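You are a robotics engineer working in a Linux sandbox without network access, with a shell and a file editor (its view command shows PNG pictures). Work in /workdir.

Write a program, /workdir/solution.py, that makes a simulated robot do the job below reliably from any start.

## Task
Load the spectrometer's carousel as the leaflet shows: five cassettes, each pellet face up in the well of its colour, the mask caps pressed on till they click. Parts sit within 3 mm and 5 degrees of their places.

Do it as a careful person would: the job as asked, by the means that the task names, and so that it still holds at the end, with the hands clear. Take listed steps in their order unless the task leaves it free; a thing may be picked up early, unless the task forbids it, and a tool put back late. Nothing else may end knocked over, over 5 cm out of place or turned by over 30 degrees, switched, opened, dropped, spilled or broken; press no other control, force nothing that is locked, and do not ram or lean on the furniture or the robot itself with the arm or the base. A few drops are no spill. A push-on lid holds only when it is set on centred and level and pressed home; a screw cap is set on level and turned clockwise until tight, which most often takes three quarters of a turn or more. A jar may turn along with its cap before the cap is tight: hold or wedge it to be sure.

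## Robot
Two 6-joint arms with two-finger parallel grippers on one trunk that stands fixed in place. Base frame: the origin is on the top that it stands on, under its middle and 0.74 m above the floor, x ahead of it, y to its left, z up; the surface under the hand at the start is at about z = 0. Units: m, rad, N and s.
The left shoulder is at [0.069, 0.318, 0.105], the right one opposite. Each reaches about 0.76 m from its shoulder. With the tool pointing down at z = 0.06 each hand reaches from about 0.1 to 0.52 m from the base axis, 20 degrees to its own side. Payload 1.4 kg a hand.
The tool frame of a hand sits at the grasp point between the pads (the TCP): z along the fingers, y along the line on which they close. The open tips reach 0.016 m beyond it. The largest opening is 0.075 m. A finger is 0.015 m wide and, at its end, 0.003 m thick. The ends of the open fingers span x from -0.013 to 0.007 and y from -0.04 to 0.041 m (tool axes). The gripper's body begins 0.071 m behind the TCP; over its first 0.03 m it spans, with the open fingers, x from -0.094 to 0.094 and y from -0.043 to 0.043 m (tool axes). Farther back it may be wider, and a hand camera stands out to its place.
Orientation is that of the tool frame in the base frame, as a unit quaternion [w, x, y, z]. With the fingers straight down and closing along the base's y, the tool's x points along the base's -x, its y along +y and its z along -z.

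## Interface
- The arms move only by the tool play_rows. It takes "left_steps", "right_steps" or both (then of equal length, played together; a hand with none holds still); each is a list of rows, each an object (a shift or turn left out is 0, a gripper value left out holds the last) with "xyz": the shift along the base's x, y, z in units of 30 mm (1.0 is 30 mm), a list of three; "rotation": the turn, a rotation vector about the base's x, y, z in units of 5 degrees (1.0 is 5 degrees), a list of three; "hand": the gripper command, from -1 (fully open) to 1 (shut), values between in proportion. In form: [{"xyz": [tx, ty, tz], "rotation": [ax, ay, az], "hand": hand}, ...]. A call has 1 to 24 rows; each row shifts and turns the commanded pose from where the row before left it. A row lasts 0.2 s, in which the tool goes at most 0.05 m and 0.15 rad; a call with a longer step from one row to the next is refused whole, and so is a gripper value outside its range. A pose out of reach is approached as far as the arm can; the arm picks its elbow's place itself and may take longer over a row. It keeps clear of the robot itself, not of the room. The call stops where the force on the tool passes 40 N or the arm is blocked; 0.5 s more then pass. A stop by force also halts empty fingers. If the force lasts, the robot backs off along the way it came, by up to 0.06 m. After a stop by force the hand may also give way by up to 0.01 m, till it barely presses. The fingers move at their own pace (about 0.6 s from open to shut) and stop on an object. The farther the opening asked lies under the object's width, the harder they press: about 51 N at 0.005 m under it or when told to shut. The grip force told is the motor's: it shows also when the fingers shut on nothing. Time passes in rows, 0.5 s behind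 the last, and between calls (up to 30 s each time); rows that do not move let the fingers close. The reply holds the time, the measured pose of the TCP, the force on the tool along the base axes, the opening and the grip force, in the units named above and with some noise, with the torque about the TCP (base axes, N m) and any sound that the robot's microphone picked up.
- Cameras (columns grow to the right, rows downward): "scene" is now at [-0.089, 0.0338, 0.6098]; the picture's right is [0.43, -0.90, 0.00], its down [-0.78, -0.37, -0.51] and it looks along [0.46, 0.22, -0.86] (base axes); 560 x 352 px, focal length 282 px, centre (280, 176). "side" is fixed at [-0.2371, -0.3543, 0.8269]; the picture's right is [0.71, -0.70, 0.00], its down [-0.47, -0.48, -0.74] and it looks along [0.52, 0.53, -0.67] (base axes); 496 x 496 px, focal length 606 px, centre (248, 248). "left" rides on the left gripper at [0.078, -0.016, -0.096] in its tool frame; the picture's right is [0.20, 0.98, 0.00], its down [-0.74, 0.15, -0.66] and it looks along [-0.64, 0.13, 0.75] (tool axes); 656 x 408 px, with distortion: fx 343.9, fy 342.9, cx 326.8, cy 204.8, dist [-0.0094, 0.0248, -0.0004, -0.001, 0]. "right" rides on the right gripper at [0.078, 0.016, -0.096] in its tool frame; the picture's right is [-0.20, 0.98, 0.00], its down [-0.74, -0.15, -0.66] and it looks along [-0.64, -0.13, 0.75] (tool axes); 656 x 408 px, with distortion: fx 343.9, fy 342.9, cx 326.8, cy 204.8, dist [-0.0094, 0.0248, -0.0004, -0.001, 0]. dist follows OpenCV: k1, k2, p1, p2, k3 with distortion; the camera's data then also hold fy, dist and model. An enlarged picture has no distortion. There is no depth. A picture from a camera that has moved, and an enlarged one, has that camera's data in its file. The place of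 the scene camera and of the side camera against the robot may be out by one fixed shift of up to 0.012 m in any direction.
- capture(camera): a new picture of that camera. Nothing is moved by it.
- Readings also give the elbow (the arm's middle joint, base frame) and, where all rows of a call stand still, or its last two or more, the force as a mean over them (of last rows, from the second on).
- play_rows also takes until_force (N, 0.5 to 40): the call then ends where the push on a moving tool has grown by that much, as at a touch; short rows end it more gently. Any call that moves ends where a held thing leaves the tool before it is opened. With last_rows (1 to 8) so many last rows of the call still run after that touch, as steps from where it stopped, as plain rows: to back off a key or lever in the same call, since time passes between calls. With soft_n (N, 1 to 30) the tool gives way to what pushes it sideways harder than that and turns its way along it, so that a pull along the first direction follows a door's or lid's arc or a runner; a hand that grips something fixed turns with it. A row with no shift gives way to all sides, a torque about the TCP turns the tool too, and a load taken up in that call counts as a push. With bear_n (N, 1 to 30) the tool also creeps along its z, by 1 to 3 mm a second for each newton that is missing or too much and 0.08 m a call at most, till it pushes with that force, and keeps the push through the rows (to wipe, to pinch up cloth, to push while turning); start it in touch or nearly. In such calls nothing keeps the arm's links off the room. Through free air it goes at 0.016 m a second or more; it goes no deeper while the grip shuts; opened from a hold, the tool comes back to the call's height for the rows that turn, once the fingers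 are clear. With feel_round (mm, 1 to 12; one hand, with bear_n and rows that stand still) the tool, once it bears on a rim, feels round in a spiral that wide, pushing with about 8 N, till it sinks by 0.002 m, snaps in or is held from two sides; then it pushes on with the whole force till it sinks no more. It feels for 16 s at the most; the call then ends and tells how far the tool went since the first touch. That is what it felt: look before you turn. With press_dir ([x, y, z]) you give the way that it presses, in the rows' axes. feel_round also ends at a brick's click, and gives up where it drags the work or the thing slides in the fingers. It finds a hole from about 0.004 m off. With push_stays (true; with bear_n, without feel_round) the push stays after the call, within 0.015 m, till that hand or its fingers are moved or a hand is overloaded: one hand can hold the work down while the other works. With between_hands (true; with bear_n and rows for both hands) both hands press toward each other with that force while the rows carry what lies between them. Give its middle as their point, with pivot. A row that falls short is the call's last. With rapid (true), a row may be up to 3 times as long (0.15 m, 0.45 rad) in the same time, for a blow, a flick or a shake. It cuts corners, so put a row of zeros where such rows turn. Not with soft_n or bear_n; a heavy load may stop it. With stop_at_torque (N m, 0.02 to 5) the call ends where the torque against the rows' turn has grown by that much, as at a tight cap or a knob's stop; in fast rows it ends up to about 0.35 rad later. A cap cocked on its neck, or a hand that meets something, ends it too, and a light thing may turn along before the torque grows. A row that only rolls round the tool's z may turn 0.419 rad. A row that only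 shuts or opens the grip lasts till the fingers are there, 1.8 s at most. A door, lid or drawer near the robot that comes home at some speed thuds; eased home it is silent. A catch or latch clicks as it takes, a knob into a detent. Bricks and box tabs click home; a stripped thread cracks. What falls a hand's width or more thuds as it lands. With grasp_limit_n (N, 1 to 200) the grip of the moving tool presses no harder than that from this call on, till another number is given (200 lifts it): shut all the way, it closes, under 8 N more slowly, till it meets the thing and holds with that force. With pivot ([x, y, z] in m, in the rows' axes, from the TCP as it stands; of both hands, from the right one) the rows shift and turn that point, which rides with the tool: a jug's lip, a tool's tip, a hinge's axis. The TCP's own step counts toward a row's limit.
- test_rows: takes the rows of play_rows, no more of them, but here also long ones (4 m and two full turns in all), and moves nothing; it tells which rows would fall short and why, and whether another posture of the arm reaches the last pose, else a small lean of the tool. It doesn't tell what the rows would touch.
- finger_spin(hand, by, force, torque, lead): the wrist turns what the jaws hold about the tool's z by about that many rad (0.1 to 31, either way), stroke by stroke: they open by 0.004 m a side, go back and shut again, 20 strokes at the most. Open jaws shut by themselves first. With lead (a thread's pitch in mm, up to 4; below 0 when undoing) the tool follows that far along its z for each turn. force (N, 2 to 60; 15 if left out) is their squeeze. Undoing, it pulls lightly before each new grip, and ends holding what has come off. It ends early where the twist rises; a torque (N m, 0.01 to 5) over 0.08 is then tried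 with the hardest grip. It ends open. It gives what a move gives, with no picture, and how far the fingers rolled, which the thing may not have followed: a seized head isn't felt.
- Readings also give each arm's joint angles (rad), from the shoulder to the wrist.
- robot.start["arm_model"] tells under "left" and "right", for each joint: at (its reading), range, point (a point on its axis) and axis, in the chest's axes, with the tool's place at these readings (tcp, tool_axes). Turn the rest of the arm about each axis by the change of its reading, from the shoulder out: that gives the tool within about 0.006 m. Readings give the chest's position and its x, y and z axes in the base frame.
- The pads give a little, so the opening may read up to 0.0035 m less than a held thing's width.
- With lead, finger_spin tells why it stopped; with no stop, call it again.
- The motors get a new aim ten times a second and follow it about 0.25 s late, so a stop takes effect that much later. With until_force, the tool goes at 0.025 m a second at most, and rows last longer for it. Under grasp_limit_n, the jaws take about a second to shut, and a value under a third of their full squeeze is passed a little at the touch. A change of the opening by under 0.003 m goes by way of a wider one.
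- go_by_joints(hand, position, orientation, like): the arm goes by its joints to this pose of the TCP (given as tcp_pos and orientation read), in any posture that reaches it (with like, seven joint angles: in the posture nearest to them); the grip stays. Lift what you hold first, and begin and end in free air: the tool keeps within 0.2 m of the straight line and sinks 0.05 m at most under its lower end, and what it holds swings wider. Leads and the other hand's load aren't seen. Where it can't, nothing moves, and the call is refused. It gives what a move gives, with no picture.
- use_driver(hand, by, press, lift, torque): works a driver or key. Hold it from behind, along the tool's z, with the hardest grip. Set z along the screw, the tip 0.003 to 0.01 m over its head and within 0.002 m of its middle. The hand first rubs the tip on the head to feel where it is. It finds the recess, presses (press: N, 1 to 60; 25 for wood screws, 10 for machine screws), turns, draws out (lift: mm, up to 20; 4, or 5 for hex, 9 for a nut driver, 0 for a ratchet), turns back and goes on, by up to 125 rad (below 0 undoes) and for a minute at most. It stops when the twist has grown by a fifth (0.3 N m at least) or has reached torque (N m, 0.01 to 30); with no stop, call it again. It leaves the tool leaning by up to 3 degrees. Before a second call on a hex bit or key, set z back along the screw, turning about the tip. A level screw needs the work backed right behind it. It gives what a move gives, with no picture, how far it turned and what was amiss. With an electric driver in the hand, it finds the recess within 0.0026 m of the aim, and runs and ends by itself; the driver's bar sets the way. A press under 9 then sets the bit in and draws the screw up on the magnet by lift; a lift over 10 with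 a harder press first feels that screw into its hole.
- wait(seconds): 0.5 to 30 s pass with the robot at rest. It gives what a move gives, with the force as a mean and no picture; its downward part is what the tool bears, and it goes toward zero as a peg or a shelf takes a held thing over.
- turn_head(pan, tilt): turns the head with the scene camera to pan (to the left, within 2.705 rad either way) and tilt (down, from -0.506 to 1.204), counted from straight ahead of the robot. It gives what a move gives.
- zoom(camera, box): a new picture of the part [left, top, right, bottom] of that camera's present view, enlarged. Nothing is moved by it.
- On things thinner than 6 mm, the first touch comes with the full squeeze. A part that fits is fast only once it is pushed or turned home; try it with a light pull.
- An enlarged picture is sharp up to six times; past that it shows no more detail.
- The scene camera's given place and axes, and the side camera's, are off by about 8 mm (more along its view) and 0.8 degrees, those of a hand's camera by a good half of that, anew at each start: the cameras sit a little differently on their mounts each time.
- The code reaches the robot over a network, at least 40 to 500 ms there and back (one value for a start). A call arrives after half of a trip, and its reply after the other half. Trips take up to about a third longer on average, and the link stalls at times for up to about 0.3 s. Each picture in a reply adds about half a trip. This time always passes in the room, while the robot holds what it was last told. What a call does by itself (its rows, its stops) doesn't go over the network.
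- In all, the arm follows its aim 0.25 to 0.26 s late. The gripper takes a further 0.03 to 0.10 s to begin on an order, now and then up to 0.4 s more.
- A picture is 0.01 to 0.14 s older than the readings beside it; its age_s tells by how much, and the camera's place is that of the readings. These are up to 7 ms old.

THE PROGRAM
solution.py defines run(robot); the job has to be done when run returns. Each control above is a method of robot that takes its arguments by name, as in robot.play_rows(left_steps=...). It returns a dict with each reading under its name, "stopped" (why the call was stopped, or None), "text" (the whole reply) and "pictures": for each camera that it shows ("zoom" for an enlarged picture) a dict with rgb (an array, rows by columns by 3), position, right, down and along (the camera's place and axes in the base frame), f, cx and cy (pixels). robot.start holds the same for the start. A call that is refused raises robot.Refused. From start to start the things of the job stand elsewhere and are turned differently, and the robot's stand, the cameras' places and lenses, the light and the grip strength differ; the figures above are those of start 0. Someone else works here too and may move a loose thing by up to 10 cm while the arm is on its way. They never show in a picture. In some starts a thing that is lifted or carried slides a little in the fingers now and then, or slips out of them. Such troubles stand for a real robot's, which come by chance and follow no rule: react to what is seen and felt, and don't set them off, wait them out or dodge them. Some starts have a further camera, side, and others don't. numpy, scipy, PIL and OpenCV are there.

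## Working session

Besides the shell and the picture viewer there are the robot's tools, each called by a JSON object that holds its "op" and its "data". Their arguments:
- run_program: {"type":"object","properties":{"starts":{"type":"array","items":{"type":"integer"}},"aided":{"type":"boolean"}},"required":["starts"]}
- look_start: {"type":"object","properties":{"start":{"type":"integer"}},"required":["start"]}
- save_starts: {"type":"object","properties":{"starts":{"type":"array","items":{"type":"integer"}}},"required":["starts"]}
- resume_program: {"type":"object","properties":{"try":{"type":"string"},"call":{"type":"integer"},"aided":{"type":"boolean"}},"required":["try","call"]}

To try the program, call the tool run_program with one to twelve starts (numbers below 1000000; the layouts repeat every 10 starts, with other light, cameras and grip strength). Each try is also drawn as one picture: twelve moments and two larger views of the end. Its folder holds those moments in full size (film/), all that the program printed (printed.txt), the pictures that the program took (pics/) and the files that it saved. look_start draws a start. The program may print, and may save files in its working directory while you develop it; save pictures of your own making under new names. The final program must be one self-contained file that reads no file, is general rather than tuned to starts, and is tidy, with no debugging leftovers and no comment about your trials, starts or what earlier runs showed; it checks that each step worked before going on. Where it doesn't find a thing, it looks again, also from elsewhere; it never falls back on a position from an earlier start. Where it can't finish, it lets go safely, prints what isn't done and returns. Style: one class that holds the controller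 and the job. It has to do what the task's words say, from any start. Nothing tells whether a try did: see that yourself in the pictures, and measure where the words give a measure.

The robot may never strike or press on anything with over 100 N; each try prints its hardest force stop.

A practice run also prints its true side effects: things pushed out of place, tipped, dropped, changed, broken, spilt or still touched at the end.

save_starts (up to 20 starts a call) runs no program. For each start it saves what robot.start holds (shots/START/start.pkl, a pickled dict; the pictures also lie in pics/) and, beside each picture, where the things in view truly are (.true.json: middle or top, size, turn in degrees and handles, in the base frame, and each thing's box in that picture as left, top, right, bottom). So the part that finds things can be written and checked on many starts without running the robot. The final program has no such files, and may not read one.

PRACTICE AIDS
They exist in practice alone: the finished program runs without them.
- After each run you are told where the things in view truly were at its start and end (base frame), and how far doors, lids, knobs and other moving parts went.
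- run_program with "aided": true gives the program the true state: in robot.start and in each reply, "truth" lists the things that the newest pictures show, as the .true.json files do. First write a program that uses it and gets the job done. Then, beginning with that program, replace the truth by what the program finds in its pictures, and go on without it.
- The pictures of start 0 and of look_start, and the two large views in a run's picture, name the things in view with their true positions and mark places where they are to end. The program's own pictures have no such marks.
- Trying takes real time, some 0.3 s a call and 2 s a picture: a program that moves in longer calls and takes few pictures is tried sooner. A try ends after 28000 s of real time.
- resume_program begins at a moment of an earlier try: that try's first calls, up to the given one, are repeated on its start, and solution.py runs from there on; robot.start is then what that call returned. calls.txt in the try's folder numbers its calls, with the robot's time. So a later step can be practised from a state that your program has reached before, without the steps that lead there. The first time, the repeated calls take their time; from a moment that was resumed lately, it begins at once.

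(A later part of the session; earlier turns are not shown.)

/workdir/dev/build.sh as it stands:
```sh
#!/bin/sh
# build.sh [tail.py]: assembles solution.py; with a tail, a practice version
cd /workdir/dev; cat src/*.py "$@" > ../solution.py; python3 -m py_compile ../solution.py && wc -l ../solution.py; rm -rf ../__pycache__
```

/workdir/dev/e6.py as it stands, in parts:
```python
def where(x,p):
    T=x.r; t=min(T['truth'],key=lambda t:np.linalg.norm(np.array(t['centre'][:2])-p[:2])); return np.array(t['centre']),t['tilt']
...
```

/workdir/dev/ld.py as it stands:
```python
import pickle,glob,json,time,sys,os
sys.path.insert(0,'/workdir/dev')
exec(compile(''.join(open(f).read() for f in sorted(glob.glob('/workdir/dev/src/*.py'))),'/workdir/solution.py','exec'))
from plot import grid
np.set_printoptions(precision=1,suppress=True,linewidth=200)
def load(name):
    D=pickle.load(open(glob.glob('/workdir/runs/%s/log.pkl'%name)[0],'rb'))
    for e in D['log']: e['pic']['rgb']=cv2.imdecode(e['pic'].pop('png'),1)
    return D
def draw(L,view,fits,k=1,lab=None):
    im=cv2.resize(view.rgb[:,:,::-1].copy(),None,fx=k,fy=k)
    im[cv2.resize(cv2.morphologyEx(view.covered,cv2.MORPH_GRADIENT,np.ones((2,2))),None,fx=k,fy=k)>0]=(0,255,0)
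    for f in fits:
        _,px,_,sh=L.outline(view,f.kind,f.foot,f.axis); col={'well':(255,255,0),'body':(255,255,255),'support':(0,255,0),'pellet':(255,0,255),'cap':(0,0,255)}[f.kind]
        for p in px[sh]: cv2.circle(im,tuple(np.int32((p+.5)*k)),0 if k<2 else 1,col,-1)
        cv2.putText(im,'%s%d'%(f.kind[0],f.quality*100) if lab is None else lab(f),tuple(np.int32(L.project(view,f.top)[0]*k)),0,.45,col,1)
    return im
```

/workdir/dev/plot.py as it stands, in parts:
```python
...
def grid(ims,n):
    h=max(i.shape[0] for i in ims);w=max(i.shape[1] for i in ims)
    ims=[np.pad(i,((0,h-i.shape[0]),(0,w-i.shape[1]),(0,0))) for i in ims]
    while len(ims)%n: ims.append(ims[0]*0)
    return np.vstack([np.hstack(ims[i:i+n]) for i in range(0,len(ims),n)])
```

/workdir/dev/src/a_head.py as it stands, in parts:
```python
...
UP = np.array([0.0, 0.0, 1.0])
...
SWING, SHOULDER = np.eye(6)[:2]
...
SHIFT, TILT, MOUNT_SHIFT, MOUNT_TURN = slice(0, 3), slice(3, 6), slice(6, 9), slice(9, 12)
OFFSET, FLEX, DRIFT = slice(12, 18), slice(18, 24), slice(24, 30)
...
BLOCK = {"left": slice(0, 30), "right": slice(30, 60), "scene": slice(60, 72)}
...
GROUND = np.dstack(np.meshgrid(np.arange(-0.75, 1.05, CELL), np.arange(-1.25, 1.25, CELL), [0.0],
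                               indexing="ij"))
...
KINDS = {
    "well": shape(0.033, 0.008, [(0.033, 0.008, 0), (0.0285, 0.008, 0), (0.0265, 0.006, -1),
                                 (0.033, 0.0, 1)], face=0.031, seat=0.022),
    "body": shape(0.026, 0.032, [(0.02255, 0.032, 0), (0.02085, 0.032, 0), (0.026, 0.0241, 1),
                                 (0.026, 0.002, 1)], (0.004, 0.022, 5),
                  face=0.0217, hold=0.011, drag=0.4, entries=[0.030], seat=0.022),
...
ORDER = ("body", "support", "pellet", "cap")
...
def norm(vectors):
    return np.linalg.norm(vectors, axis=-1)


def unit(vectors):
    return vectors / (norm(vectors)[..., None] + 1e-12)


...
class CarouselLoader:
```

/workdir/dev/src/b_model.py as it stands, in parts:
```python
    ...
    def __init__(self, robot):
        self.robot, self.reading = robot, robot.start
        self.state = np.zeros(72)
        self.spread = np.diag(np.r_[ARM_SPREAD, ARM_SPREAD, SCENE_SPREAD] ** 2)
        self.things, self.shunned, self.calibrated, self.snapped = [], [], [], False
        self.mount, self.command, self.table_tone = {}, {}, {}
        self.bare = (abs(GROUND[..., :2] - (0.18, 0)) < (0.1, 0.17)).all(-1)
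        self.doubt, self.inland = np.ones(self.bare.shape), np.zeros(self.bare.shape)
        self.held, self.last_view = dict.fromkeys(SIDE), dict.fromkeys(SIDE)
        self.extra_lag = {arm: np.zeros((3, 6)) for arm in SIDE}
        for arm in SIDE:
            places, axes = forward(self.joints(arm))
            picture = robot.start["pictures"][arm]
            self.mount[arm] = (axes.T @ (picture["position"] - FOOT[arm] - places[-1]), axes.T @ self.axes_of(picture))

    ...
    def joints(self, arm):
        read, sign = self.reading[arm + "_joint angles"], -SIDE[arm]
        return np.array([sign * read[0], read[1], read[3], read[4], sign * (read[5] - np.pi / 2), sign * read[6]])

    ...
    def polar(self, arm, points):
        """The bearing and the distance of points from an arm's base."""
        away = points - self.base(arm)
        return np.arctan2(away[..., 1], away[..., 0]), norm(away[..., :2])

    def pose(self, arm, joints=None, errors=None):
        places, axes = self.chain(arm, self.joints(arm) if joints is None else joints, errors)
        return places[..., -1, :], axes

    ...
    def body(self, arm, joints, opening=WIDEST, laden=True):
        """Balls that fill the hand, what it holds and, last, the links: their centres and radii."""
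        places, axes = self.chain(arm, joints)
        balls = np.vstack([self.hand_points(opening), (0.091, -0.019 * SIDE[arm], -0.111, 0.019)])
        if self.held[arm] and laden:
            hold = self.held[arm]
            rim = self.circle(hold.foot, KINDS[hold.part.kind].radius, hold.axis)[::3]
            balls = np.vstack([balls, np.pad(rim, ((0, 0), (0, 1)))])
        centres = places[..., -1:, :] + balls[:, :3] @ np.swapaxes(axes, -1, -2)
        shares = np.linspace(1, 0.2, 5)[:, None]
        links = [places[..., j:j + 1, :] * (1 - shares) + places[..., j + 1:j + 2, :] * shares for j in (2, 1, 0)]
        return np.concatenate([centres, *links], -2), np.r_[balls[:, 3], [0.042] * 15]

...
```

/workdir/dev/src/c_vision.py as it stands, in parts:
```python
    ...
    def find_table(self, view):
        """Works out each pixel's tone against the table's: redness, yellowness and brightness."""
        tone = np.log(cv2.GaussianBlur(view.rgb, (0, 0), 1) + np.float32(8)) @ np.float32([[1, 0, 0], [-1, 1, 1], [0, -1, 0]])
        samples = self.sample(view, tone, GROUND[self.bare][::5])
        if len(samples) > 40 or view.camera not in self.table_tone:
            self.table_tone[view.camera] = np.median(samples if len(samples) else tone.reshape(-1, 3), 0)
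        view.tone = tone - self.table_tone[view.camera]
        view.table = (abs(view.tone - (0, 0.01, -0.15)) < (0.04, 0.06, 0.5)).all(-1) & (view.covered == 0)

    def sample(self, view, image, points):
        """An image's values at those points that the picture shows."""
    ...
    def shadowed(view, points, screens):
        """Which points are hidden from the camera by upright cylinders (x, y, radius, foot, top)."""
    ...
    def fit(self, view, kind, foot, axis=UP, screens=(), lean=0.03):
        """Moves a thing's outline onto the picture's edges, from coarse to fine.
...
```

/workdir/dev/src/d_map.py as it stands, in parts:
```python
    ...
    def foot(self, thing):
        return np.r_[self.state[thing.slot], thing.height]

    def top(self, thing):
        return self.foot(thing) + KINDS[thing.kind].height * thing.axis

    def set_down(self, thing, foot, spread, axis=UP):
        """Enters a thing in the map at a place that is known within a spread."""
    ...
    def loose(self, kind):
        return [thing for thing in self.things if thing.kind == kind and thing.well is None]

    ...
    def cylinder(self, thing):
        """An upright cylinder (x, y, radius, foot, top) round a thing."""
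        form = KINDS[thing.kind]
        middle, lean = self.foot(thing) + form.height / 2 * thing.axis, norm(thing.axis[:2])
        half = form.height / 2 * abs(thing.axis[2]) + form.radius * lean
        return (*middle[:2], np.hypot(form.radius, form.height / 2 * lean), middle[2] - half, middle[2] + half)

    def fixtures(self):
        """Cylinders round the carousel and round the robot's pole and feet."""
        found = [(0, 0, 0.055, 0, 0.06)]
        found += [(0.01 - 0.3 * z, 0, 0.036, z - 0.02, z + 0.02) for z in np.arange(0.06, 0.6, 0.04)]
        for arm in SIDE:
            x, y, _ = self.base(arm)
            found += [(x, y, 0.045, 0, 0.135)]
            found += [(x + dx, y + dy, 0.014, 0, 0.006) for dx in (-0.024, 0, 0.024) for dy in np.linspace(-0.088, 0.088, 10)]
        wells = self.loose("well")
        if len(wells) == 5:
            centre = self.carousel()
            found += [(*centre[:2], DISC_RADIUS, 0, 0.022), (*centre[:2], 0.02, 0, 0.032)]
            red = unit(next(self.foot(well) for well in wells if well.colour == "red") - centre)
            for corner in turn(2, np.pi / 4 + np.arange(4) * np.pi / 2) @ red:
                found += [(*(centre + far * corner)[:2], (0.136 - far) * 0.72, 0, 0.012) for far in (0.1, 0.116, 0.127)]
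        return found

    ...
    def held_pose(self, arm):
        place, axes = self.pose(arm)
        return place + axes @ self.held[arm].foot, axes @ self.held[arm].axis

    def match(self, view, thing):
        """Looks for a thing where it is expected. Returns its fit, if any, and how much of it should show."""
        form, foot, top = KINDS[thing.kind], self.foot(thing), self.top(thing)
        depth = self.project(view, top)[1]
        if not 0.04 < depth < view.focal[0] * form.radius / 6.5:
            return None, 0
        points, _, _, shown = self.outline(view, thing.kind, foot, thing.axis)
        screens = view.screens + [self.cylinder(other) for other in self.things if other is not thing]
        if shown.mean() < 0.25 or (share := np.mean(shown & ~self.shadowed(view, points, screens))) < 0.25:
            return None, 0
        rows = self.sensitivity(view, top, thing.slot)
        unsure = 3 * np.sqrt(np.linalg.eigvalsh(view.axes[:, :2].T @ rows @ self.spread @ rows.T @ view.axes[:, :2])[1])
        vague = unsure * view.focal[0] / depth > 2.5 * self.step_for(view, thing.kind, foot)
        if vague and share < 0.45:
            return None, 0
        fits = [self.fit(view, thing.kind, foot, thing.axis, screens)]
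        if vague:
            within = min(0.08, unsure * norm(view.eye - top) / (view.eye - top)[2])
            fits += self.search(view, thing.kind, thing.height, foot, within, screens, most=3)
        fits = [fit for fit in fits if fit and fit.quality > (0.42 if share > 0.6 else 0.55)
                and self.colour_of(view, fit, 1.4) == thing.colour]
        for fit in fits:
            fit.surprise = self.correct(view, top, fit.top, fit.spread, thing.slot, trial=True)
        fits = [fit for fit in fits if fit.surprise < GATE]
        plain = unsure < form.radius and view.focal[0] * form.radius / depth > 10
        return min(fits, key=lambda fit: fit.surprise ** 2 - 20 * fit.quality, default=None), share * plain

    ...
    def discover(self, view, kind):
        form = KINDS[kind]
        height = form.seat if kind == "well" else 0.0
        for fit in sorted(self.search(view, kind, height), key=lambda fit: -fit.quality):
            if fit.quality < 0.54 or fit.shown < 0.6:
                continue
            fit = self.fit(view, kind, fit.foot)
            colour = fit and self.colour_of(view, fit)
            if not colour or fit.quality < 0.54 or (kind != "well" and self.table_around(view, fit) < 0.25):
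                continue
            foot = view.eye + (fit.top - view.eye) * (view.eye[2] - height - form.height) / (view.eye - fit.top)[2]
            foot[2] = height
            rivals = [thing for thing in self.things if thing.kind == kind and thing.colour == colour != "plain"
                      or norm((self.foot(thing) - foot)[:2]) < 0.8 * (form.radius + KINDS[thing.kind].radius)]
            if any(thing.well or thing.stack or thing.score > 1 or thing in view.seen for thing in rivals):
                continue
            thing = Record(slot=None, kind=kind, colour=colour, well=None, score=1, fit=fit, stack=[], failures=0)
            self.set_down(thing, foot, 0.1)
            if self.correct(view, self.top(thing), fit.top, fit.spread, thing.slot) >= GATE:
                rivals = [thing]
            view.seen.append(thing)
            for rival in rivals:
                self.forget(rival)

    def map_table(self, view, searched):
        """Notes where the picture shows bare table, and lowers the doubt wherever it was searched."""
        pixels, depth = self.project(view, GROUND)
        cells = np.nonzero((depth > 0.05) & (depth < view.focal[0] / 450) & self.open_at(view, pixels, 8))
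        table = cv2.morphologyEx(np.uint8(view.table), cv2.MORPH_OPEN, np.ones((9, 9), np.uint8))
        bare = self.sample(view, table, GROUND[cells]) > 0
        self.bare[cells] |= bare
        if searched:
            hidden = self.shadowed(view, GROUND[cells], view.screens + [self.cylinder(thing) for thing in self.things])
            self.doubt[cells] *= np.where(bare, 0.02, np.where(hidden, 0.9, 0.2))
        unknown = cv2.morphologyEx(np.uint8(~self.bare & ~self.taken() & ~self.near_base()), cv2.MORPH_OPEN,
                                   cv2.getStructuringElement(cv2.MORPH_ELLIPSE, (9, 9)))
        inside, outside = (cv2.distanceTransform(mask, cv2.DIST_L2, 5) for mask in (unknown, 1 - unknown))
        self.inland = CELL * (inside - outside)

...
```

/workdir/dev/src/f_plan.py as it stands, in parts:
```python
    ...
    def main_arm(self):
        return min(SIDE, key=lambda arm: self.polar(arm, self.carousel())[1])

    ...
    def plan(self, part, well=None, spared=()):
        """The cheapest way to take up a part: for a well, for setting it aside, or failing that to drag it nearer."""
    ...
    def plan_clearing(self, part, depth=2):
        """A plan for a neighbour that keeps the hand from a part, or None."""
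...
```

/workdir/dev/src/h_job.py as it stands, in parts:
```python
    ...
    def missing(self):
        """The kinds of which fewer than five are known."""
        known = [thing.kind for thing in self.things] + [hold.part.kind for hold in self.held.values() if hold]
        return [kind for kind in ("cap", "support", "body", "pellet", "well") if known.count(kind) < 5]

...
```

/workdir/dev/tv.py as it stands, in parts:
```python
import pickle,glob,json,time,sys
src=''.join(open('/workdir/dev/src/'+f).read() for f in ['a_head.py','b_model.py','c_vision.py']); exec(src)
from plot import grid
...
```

View /tmp/a.png

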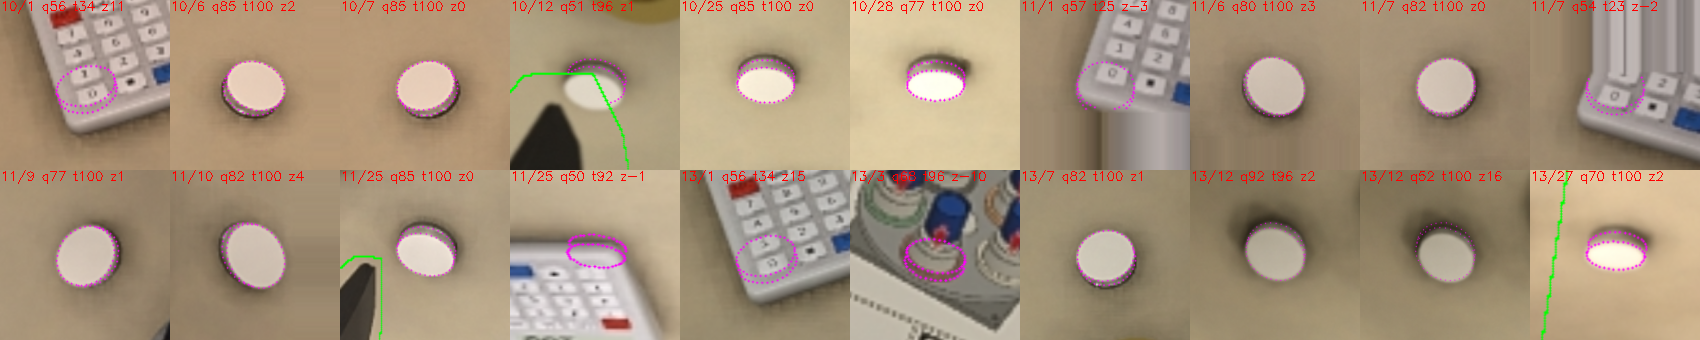

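```bash
cd /workdir/dev; export OMP_NUM_THREADS=1 OPENBLAS_NUM_THREADS=1; cat > sub.py <<'E'
def sub(f,a,b,n=1):
    f='/workdir/dev/src/'+f; s=open(f).read(); assert a in s,(f,a); open(f,'w').write(s.replace(a,b,n))
E
python3 - <<'E'
from sub import sub
sub('d_map.py','''        found = [(0, 0, 0.055, 0, 0.06)]
        found += [(0.01 - 0.3 * z, 0, 0.036, z - 0.02, z + 0.02) for z in np.arange(0.06, 0.6, 0.04)]
''','''        found = [(0, 0, 0.052, 0, 0.045), (0, 0, 0.044, 0.04, 0.075)]
        found += [(0.01 - 0.3 * z, 0, 0.027, z - 0.015, z + 0.015) for z in np.arange(0.06, 0.55, 0.03)]
''')
sub('b_model.py','np.r_[balls[:, 3], [0.042] * 15]','np.r_[balls[:, 3], LINK_RADII]')
sub('a_head.py','''LOWER = ''','''LINK_RADII = np.array([40, 40, 40, 40, 40, 40, 40, 40, 50, 62, 62, 52, 40, 40, 40]) / 1000
LOWER = ''')
sub('d_map.py','''        height = form.seat if kind == "well" else 0.0
''','''        height, enough = form.seat if kind == "well" else 0.0, 0.63 if kind == "pellet" else 0.54
''')
sub('d_map.py','if fit.quality < 0.54 or fit.shown < 0.6:','if fit.quality < 0.5 or fit.shown < 0.6:')
sub('d_map.py','not colour or fit.quality < 0.54 or','not colour or fit.quality < enough or')
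sub('d_map.py','''            rivals = [thing for thing in self.things if thing.kind == kind and thing.colour == colour != "plain"
                      or norm((self.foot(thing) - foot)[:2]) < 0.8 * (form.radius + KINDS[thing.kind].radius)]
            if any(thing.well or thing.stack or thing.score > 1 or thing in view.seen for thing in rivals):
                continue
''','''            rivals = [thing for thing in self.things if thing.kind == kind and thing.colour == colour != "plain"
                      or norm((self.foot(thing) - foot)[:2]) < 0.8 * (form.radius + KINDS[thing.kind].radius)]
            if any(thing.well or thing.stack or thing.score > 1 or thing.fit.quality > fit.quality - 0.05
                   for thing in rivals):
                continue
''')
sub('d_map.py','''view.focal[0] * form.radius / depth > 10
''','''view.focal[0] * form.radius / depth > 10 and unit(view.eye - top)[2] > 0.45
''')
E
cat > tp.py <<'E'
from ld import *
import multiprocessing as mp
np.set_printoptions(precision=2,suppress=True,linewidth=200)
def one(n):
    D=load('012_start%d'%n); L=CarouselLoader(Record(start=D['start'])); L.__dict__.update(pickle.load(open('/tmp/L%d.pkl'%n,'rb'))); out=['== %d'%n]; t=time.time()
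    main=L.main_arm(); wells=sorted(L.loose('well'),key=lambda w:-L.polar(main,L.foot(w))[1])
    def d(p): 
        if not p: return 'NONE'
        q=p.joints; pl,ax=L.pose(p.arm,q)
        return '%s %s c%.1f lean %.2f %s'%(p.arm[0],'drag' if p.stroke is not None else 'aside' if p.aside else 'direct',p.cost,np.arccos(-ax[2,2])*np.sign(getattr(p.hold,'lean',1)),q)
    for kind in ORDER:
        parts=sorted(L.loose(kind),key=lambda p:L.polar(main,L.foot(p))[1])
        for w in wells:
            P=[p for p in parts if p.colour in('plain',w.colour)]
            if not P: continue
            part=P[0]; parts.remove(part); p=L.plan(part,w); s=d(p)
            if not p: c=L.plan_clearing(part); s+=' clear '+(c.hold.part.kind if c else '')+d(c)
            if not p or p.cost>3.0: out.append(' %s %s r=%.3f %s'%(kind,L.foot(part)[:2],L.polar(main,L.foot(part))[1],s))
            L.set_down(part,np.r_[L.foot(w)[:2],KINDS[kind].seat],.001); part.well=w; w.stack.append(part)
    out.append(' t %.0f'%(time.time()-t))
    im=np.dstack([np.uint8(L.bare)*120,np.uint8(np.clip(L.inland*2000,0,255)),np.uint8(np.clip(L.doubt,0,1)*200)])[::-1,::-1]
    return '\n'.join(out),cv2.resize(im,None,fx=2,fy=2,interpolation=cv2.INTER_NEAREST)
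if __name__=='__main__':
    with mp.Pool(2) as p: R=p.map(one,[int(a) for a in sys.argv[1:]])
    for r in R: print(r[0])
    cv2.imwrite('/tmp/a.png',grid([r[1] for r in R],4))
E
python3 tp.py 10 11 12 13 14 15 16 17 18 19; df -h /workdir | tail -1
```

```text
== 10
 pellet [ 0.6 -0.2] r=0.732 r aside c7.7 lean 0.70 [0.21 0.73 1.38 0.36 0.06 0.1 ]
 t 13
== 11
 body [0.82 0.41] r=0.766 l drag c20.4 lean 1.25 [ 0.2   1.48  0.39  0.01  0.03 -1.54]
 support [0.71 0.35] r=0.650 l aside c4.7 lean 0.80 [ 0.07  1.03  0.77  0.54 -0.02  0.02]
 support [0.79 0.56] r=0.774 l drag c20.0 lean 1.30 [ 0.35  1.46  0.44 -0.07 -0.21 -1.61]
 pellet [ 0.13 -0.26] r=0.559 l aside c5.4 lean 0.70 [-1.32  0.9   1.    0.81  0.56  0.89]
 t 12
== 12
 body [0.69 0.57] r=0.691 l drag c19.0 lean 1.05 [ 0.53  1.14  0.88  0.13  0.35 -1.36]
 support [0.67 0.42] r=0.632 l aside c4.5 lean 0.70 [ 0.17  1.05  0.68  0.73 -0.04 -0.03]
 support [0.71 0.31] r=0.661 l aside c4.8 lean 0.80 [-0.01  1.12  0.6   0.64 -0.04 -0.03]
 support [0.73 0.48] r=0.702 l aside c5.4 lean 1.00 [ 0.23  1.14  0.7   0.32 -0.04 -0.03]
 support [0.82 0.39] r=0.775 l drag c20.4 lean 1.35 [ 0.15  1.54  0.34 -0.05  0.4   1.65]
 pellet [0.34 0.12] r=0.348 l direct c3.6 lean 0.50 [-0.71  0.34  1.85  0.96 -0.53 -1.56]
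 t 12
== 13
 cap [0.13 0.22] r=0.095 l direct c4.7 lean -0.00 [-0.7  -0.56  2.6   1.05  0.02 -0.61]
 t 10
== 14
 body [0.75 0.47] r=0.698 l drag c19.5 lean 1.05 [ 0.35  1.08  1.   -0.04  0.18 -1.51]
 support [0.68 0.58] r=0.669 l aside c5.0 lean 0.90 [ 0.44  1.03  0.83  0.33  0.   -0.05]
 pellet [-0.11 -0.03] r=0.380 l aside c5.4 lean 0.70 [-2.24  0.13  2.16  0.27 -0.48 -0.79]
 t 12
== 15
 t 8
== 16
 body [0.64 0.68] r=0.700 l drag c19.0 lean 1.05 [ 0.7   1.13  0.9   0.13  0.28 -1.4 ]
 support [0.69 0.38] r=0.633 l aside c4.5 lean 0.70 [ 0.13  1.07  0.65  0.78  0.   -0.  ]
 support [0.68 0.58] r=0.686 l aside c5.0 lean 0.90 [ 0.42  1.16  0.58  0.54 -0.   -0.  ]
 pellet [0.13 0.36] r=0.087 l aside c6.7 lean -0.10 [ 0.98 -0.47  2.63  1.13  0.05 -0.55]
 cap [-0.07  0.07] r=0.268 l direct c3.2 lean 0.60 [-2.29 -0.17  2.4   0.65 -0.51 -1.02]
 cap [-0.03 -0.1 ] r=0.413 l direct c3.5 lean 0.50 [-1.65  0.62  1.39  1.25  0.51  1.71]
 t 11
== 17
 body [0.77 0.45] r=0.729 l drag c19.0 lean 1.05 [ 0.15  1.24  0.7   0.14 -0.03  1.56]
 support [0.72 0.52] r=0.700 l aside c5.4 lean 1.00 [0.34 1.13 0.72 0.29 0.03 0.03]
 t 11
== 18
 body [0.76 0.47] r=0.699 l drag c20.3 lean 1.10 [ 0.09  1.41  0.35  0.27 -0.58  1.15]
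 cap [0.16 0.25] r=0.087 l aside c6.1 lean -0.20 [-0.2  -0.35  2.54  1.04  0.09 -0.41]
 t 11
== 19
 pellet [ 0.68 -0.58] r=0.668 r aside c4.8 lean 0.80 [-0.41  1.21  0.5   0.59  0.1   0.18]
 cap [ 0.73 -0.35] r=0.668 r aside c4.8 lean 0.80 [-0.09  1.2   0.51  0.6  -0.05  0.04]
 cap [ 0.77 -0.45] r=0.714 r drag c19.0 lean 1.05 [-0.12  1.17  0.83  0.05  0.12 -1.43]
 t 10
/dev/vda        252G  2.1G   80G   3% /
```

View /tmp/a.png

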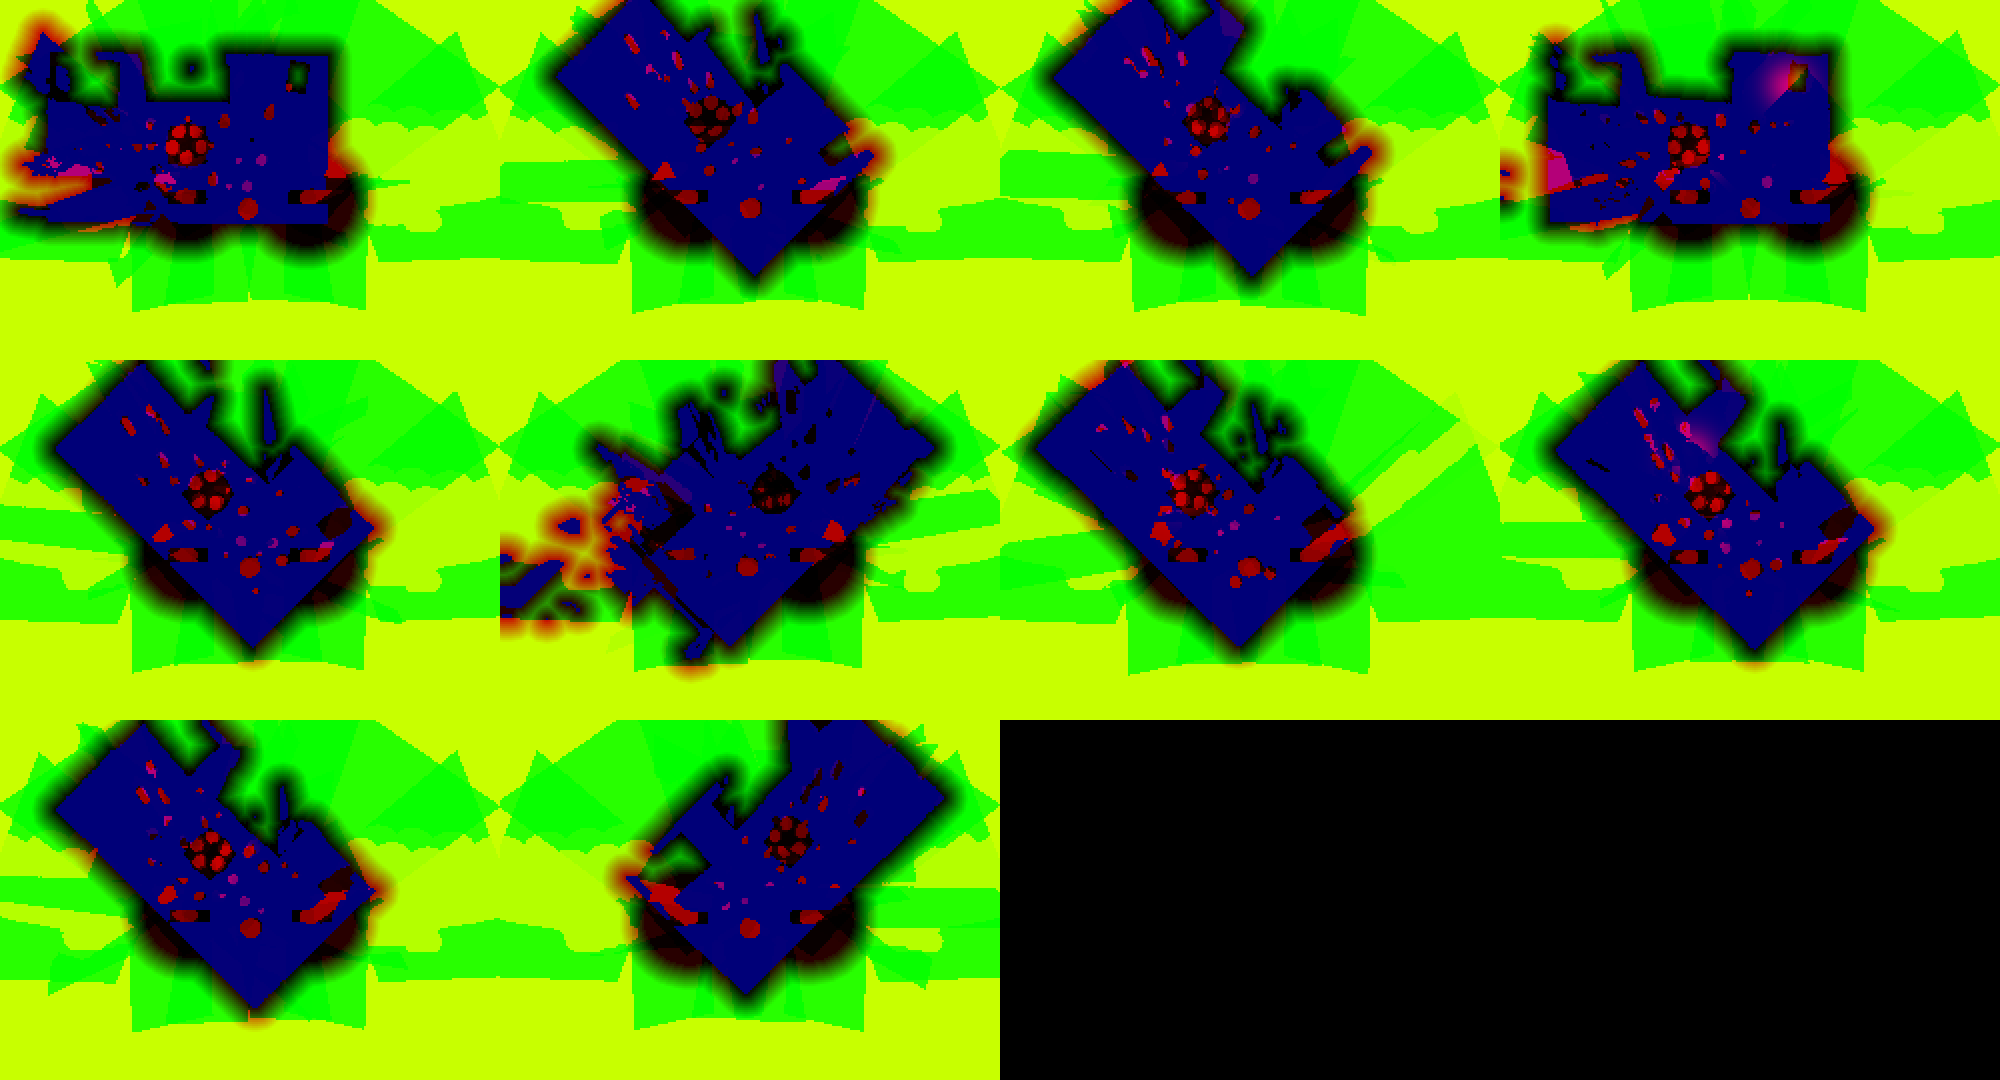

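```bash
cd /workdir/dev; export OMP_NUM_THREADS=1 OPENBLAS_NUM_THREADS=1; python3 - <<'E'
from sub import sub
sub('b_model.py','''        self.doubt, self.inland = np.ones(self.bare.shape), np.zeros(self.bare.shape)
''','''        self.votes, self.inland = np.zeros((2,) + self.bare.shape)
        self.doubt = np.ones(self.bare.shape)
''')
sub('d_map.py','''        self.bare[cells] |= bare
        if searched:
            hidden = self.shadowed(view, GROUND[cells], view.screens + [self.cylinder(thing) for thing in self.things])
''','''        hidden = self.shadowed(view, GROUND[cells], view.screens + [self.cylinder(thing) for thing in self.things])
        self.votes[cells] = np.clip(self.votes[cells] + np.where(bare, 1, -0.6 * ~hidden), -2, 3)
        self.bare[cells] = self.votes[cells] > 0
        if searched:
''')
sub('c_vision.py','''.all(-1) & (view.covered == 0)
''','''.all(-1) & (view.covered == 0)
        view.table &= view.rgb[..., 2] < 250
''')
E
cat > t_dbg.py <<'E'


import pickle,time,traceback,zlib
np.set_printoptions(precision=1,suppress=True,linewidth=200)
class Spy:
    def __init__(s,robot,L): s.r=robot; s.L=L; s.start=robot.start; s.Refused=robot.Refused; s.n=0; s.calls=[]; s.truth=robot.start.get('truth') or []
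    def __getattr__(s,name):
        f=getattr(s.r,name)
        def g(**k):
            s.n+=1; r=f(**k)
            if r.get('truth') and name!='test_rows': s.truth=r['truth']
            if 'pictures' in r and r['pictures']: s.pic=r['pictures']
            if name=='play_rows' and (r['stopped'] or 'heard' in r['text'] and 'snap' not in r['text']): s.L.say('   !! %s | %s'%(r['stopped'],[l for l in r['text'].split('\n') if 'heard' in l]),True)
            if name=='play_rows': s.calls.append((s.n,s.L.tag,len(list(k.values())[0]),{a:b for a,b in r.items() if a not in('pictures','text','truth')}))
            return r
        return g
class Debug(CarouselLoader):
    def __init__(s,robot):
        s.tag=''; s.t0=time.time(); s.out=open('trace.txt','w'); s.logf=open('log.pkl','wb'); s.views=0; s.depth=0
        pickle.dump(robot.start,s.logf); super().__init__(Spy(robot,s))
    def say(s,t,loud=False):
        t='[%d v%d] %s'%(s.robot.n,s.views,t); s.out.write(t+'\n'); s.out.flush()
        if loud: print(t[:170])
    def snap(s):
        d={k:v for k,v in s.__dict__.items() if k not in('robot','out','logf','last_view','reading')}
        for k in('doubt','inland','votes'): d[k]=np.float16(d[k])
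        d['last_view']={k:v and Record(joints=getattr(v,'joints',None)) for k,v in s.last_view.items()}
        d['reading']={k:v for k,v in s.reading.items() if k not in('pictures','truth','arm_model')}
        return zlib.compress(pickle.dumps(d),1)
    def picture(s,camera,box=None):
        st=s.snap(); v=super().picture(camera,box); pic=dict(s.robot.pic['zoom' if box else camera]); pic['png']=cv2.imencode('.png',pic.pop('rgb'))[1]
        pickle.dump(dict(cam=camera,tag=s.tag,pic=pic,state=st,truth=s.robot.truth,call=s.robot.n),s.logf); s.logf.flush(); s.views+=1
        return v
    def name(s,t): return '%s%s%s'%('' if t.colour=='plain' else t.colour+' ',t.kind,s.foot(t)[:2]*1e3)
    def look(s,camera,discover=(),box=None,focus=None):
        before=list(s.things); v=super().look(camera,discover,box,focus)
        s.say('  look %s seen %d new %s lost %s missing %s'%(camera,len(v.seen),[s.name(t) for t in s.things if t not in before] if camera!='scene' else '',[s.name(t) for t in before if t not in s.things],s.missing()))
        return v
    def near(s,p,kind):
        T=[t for t in s.robot.truth if kind in t['name'].replace('pellet support','support')]
        if not T: return ''
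        t=min(T,key=lambda t:norm(np.array(t['centre'])-p)); return 'truth%s tilt %s'%(np.array(t['centre'])*1e3,t['tilt']) if norm(np.array(t['centre'])-p)<.05 else ''
    def desc(s,p):
        pl,ax=s.pose(p.arm,p.joints); return '%s %s cost %.1f lean %.2f open %.0f q %s'%(p.arm,s.name(p.hold.part),p.cost,np.arccos(-ax[2,2]),p.opening*1e3,np.degrees(p.joints).round())
    def pick(s,p):
        s.tag='pick'; s.say('PICK %s%s'%(s.desc(p),' ASIDE' if p.aside else '')); super().pick(p); h=s.held[p.arm]
        s.say('  held w %.1f foot err %s'%(s.reading[p.arm+'_opening']*1e3,(h.foot-p.hold.foot)*1e3))
    def drag(s,p):
        s.tag='drag'; s.say('DRAG %s stroke %s %s'%(s.desc(p),p.stroke*1e3,s.near(s.top(p.hold.part),p.hold.part.kind))); super().drag(p); s.say('  dragged '+s.near(s.top(p.hold.part),p.hold.part.kind))
    def sight(s,p):
        d=super().sight(p); s.say('  sight %s q %.2f %s'%(d*1e3,p.hold.part.fit.quality,s.near(s.top(p.hold.part),p.hold.part.kind))); return d
    def settle(s,arm,point,target,tol,ahead=0.0):
        def err(a): pl,ax=s.pose(arm,s.joints(arm)+a*SHOULDER); return (pl+ax@point-target)*1e3
        n=s.robot.n; e=err(ahead); a=super().settle(arm,point,target,tol,ahead); s.say('  settle %s -> %s in %d'%(e,err(a),s.robot.n-n)); return a
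    def measure_hold(s,view):
        h=s.held[view.camera]; f,a=h.foot.copy(),h.axis.copy(); super().measure_hold(view); p,ax=s.held_pose(view.camera)
        s.say('  hold dfoot %s daxis %s at %s %s'%((h.foot-f)*1e3,np.degrees(h.axis-a),(p+ax*KINDS[h.part.kind].height/2)*1e3,s.near(p,h.part.kind)))
    def insert(s,arm,well):
        s.tag='insert'; s.say('INSERT %s %s'%(s.held[arm].part.kind,s.name(well))); super().insert(arm,well)
    def enter(s,arm,goal,seat,height):
        super().enter(arm,goal,seat,height); s.say('  entered %s (mouth %.0f)'%((s.held_pose(arm)[0]-seat)*1e3,height*1e3))
    def seat(s,arm,goal,seat):
        try: super().seat(arm,goal,seat)
        finally: s.say('  seated %s snap %s F %s %s'%((s.held_pose(arm)[0]-seat)*1e3,s.snapped,s.reading[arm+'_ft_force'],s.near(seat+UP*.01,s.held[arm].part.kind)))
    def check_seat(s,arm,well):
        part=well.stack[-1]
        try: super().check_seat(arm,well)
        finally: s.say('  check off %s lean %s q %.2f %s'%((s.foot(part)-s.foot(well))[:2]*1e3,np.degrees(part.fit.axis[:2]),part.fit.quality,s.near(s.top(part),part.kind)))
    def set_aside(s,arm): s.tag='aside'; s.say('ASIDE'); super().set_aside(arm)
    def explore(s): s.tag='explore'; s.say('EXPLORE %s'%s.missing()); super().explore()
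    def calibrate(s,arm):
        if arm in s.calibrated: return
        s.tag='cal'; s.say('CALIBRATE '+arm); super().calibrate(arm); e=s.state[BLOCK[arm]]; s.say('  base %s off %s mount %s'%(e[SHIFT]*1e3,np.degrees(e[OFFSET]),e[MOUNT_SHIFT]*1e3))
    def recover(s): s.say('RECOVER '+traceback.format_exc().strip().split('\n')[-1][:200]); super().recover()
def run(robot):
    L=Debug(robot)
    try: L.load()
    except Exception: L.say(traceback.format_exc()); print(traceback.format_exc()[-600:])
    L.say('END stacks %s real %.0f sim %.0f'%([len(w.stack) for w in L.loose('well')],time.time()-L.t0,L.reading['clock']),True)
    pickle.dump(L.robot.calls,open('calls.pkl','wb')); pickle.dump(L.snap(),open('end.pkl','wb'))
E
./build.sh t_dbg.py
```

```text
1488 ../solution.py
```

{"op": "run_program", "data": {"starts": [10], "aided": true}}

```text
start 10: the program ran to its end; ended at 1032 s after 588 calls; force stops 0; side effects: xc mask4 is still touched; picture: runs/013_start10/film.png
truly, at the start (base frame, m): cassette body middle [0.195, 0.449, 0.016], turned 84.0 degrees; pellet support middle [0.309, 0.548, 0.02], turned -110.0 degrees; red ore pellet middle [0.114, 0.092, 0.006], turned -127.0 degrees; cassette body middle [0.311, 0.653, 0.016], turned -99.0 degrees; pellet support middle [0.454, 0.652, 0.02], turned -24.0 degrees; white ore pellet middle [0.342, -0.016, 0.006], turned -166.0 degrees; cassette body middle [0.219, 0.687, 0.016], turned -163.0 degrees; pellet support middle [0.114, 0.51, 0.02], turned 167.0 degrees; orange ore pellet middle [0.449, 0.301, 0.006], turned -168.0 degrees; cassette body middle [0.304, 0.471, 0.016], turned -119.0 degrees; pellet support middle [0.433, 0.72, 0.02], turned 152.0 degrees; black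 ore pellet middle [0.242, 0.046, 0.006], turned 112.0 degrees; cassette body middle [0.399, 0.473, 0.016], turned 77.0 degrees; pellet support middle [0.281, 0.769, 0.02], turned 156.0 degrees; green ore pellet middle [0.314, 0.178, 0.006], turned 65.0 degrees; mask cap middle [0.145, 0.175, 0.015], turned 150.0 degrees
truly, at the end (base frame, m): cassette body middle [0.372, 0.259, 0.038], turned 17.0 degrees; pellet support middle [0.372, 0.341, 0.046], turned -150.0 degrees; red ore pellet middle [0.245, 0.3, 0.068], turned -32.0 degrees; cassette body middle [0.245, 0.301, 0.038], turned -137.0 degrees; pellet support middle [0.294, 0.368, 0.046], turned -40.0 degrees; white ore pellet middle [0.293, 0.235, 0.068], turned -134.0 degrees; cassette body middle [0.293, 0.367, 0.038], turned 133.0 degrees; pellet support middle [0.372, 0.259, 0.046], turned 68.0 degrees; orange ore pellet middle [0.372, 0.259, 0.068], turned -177.0 degrees; cassette body middle [0.371, 0.341, 0.038], turned -168.0 degrees; pellet support middle [0.245, 0.3, 0.046], turned 128.0 degrees; black ore pellet middle [0.371, 0.341, 0.068], turned 176.0 degrees; cassette body middle [0.293, 0.234, 0.038], turned 32.0 degrees; pellet support middle [0.293, 0.235, 0.046], turned 71.0 degrees; green ore pellet middle [0.294, 0.368, 0.068], turned 80.0 degrees; mask cap middle [0.372, 0.259, 0.062], turned 175.0 degrees
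Trying again: the pellet in the orange well doesn't sit right
Trying again: the pellet in the black well doesn't sit right
Trying again: the pellet in the white well doesn't sit right
Trying again: a pellet isn't where it was
Trying again: a pellet isn't where it was
Trying again: the pellet of the black well isn't seen
Trying again: the pellet of the black well isn't seen
Trying again: the pellet of the black well isn't seen
Trying again: the pellet of the black well isn't seen
Trying again: the pellet of the black well isn't seen
Trying again: the pellet of the black well isn't seen
Trying again: the pellet of the black well isn't seen
Trying again: the pellet of the black well isn't seen
[588 v94] END stacks [3, 3, 4, 3, 3] real 707 sim 1032
```

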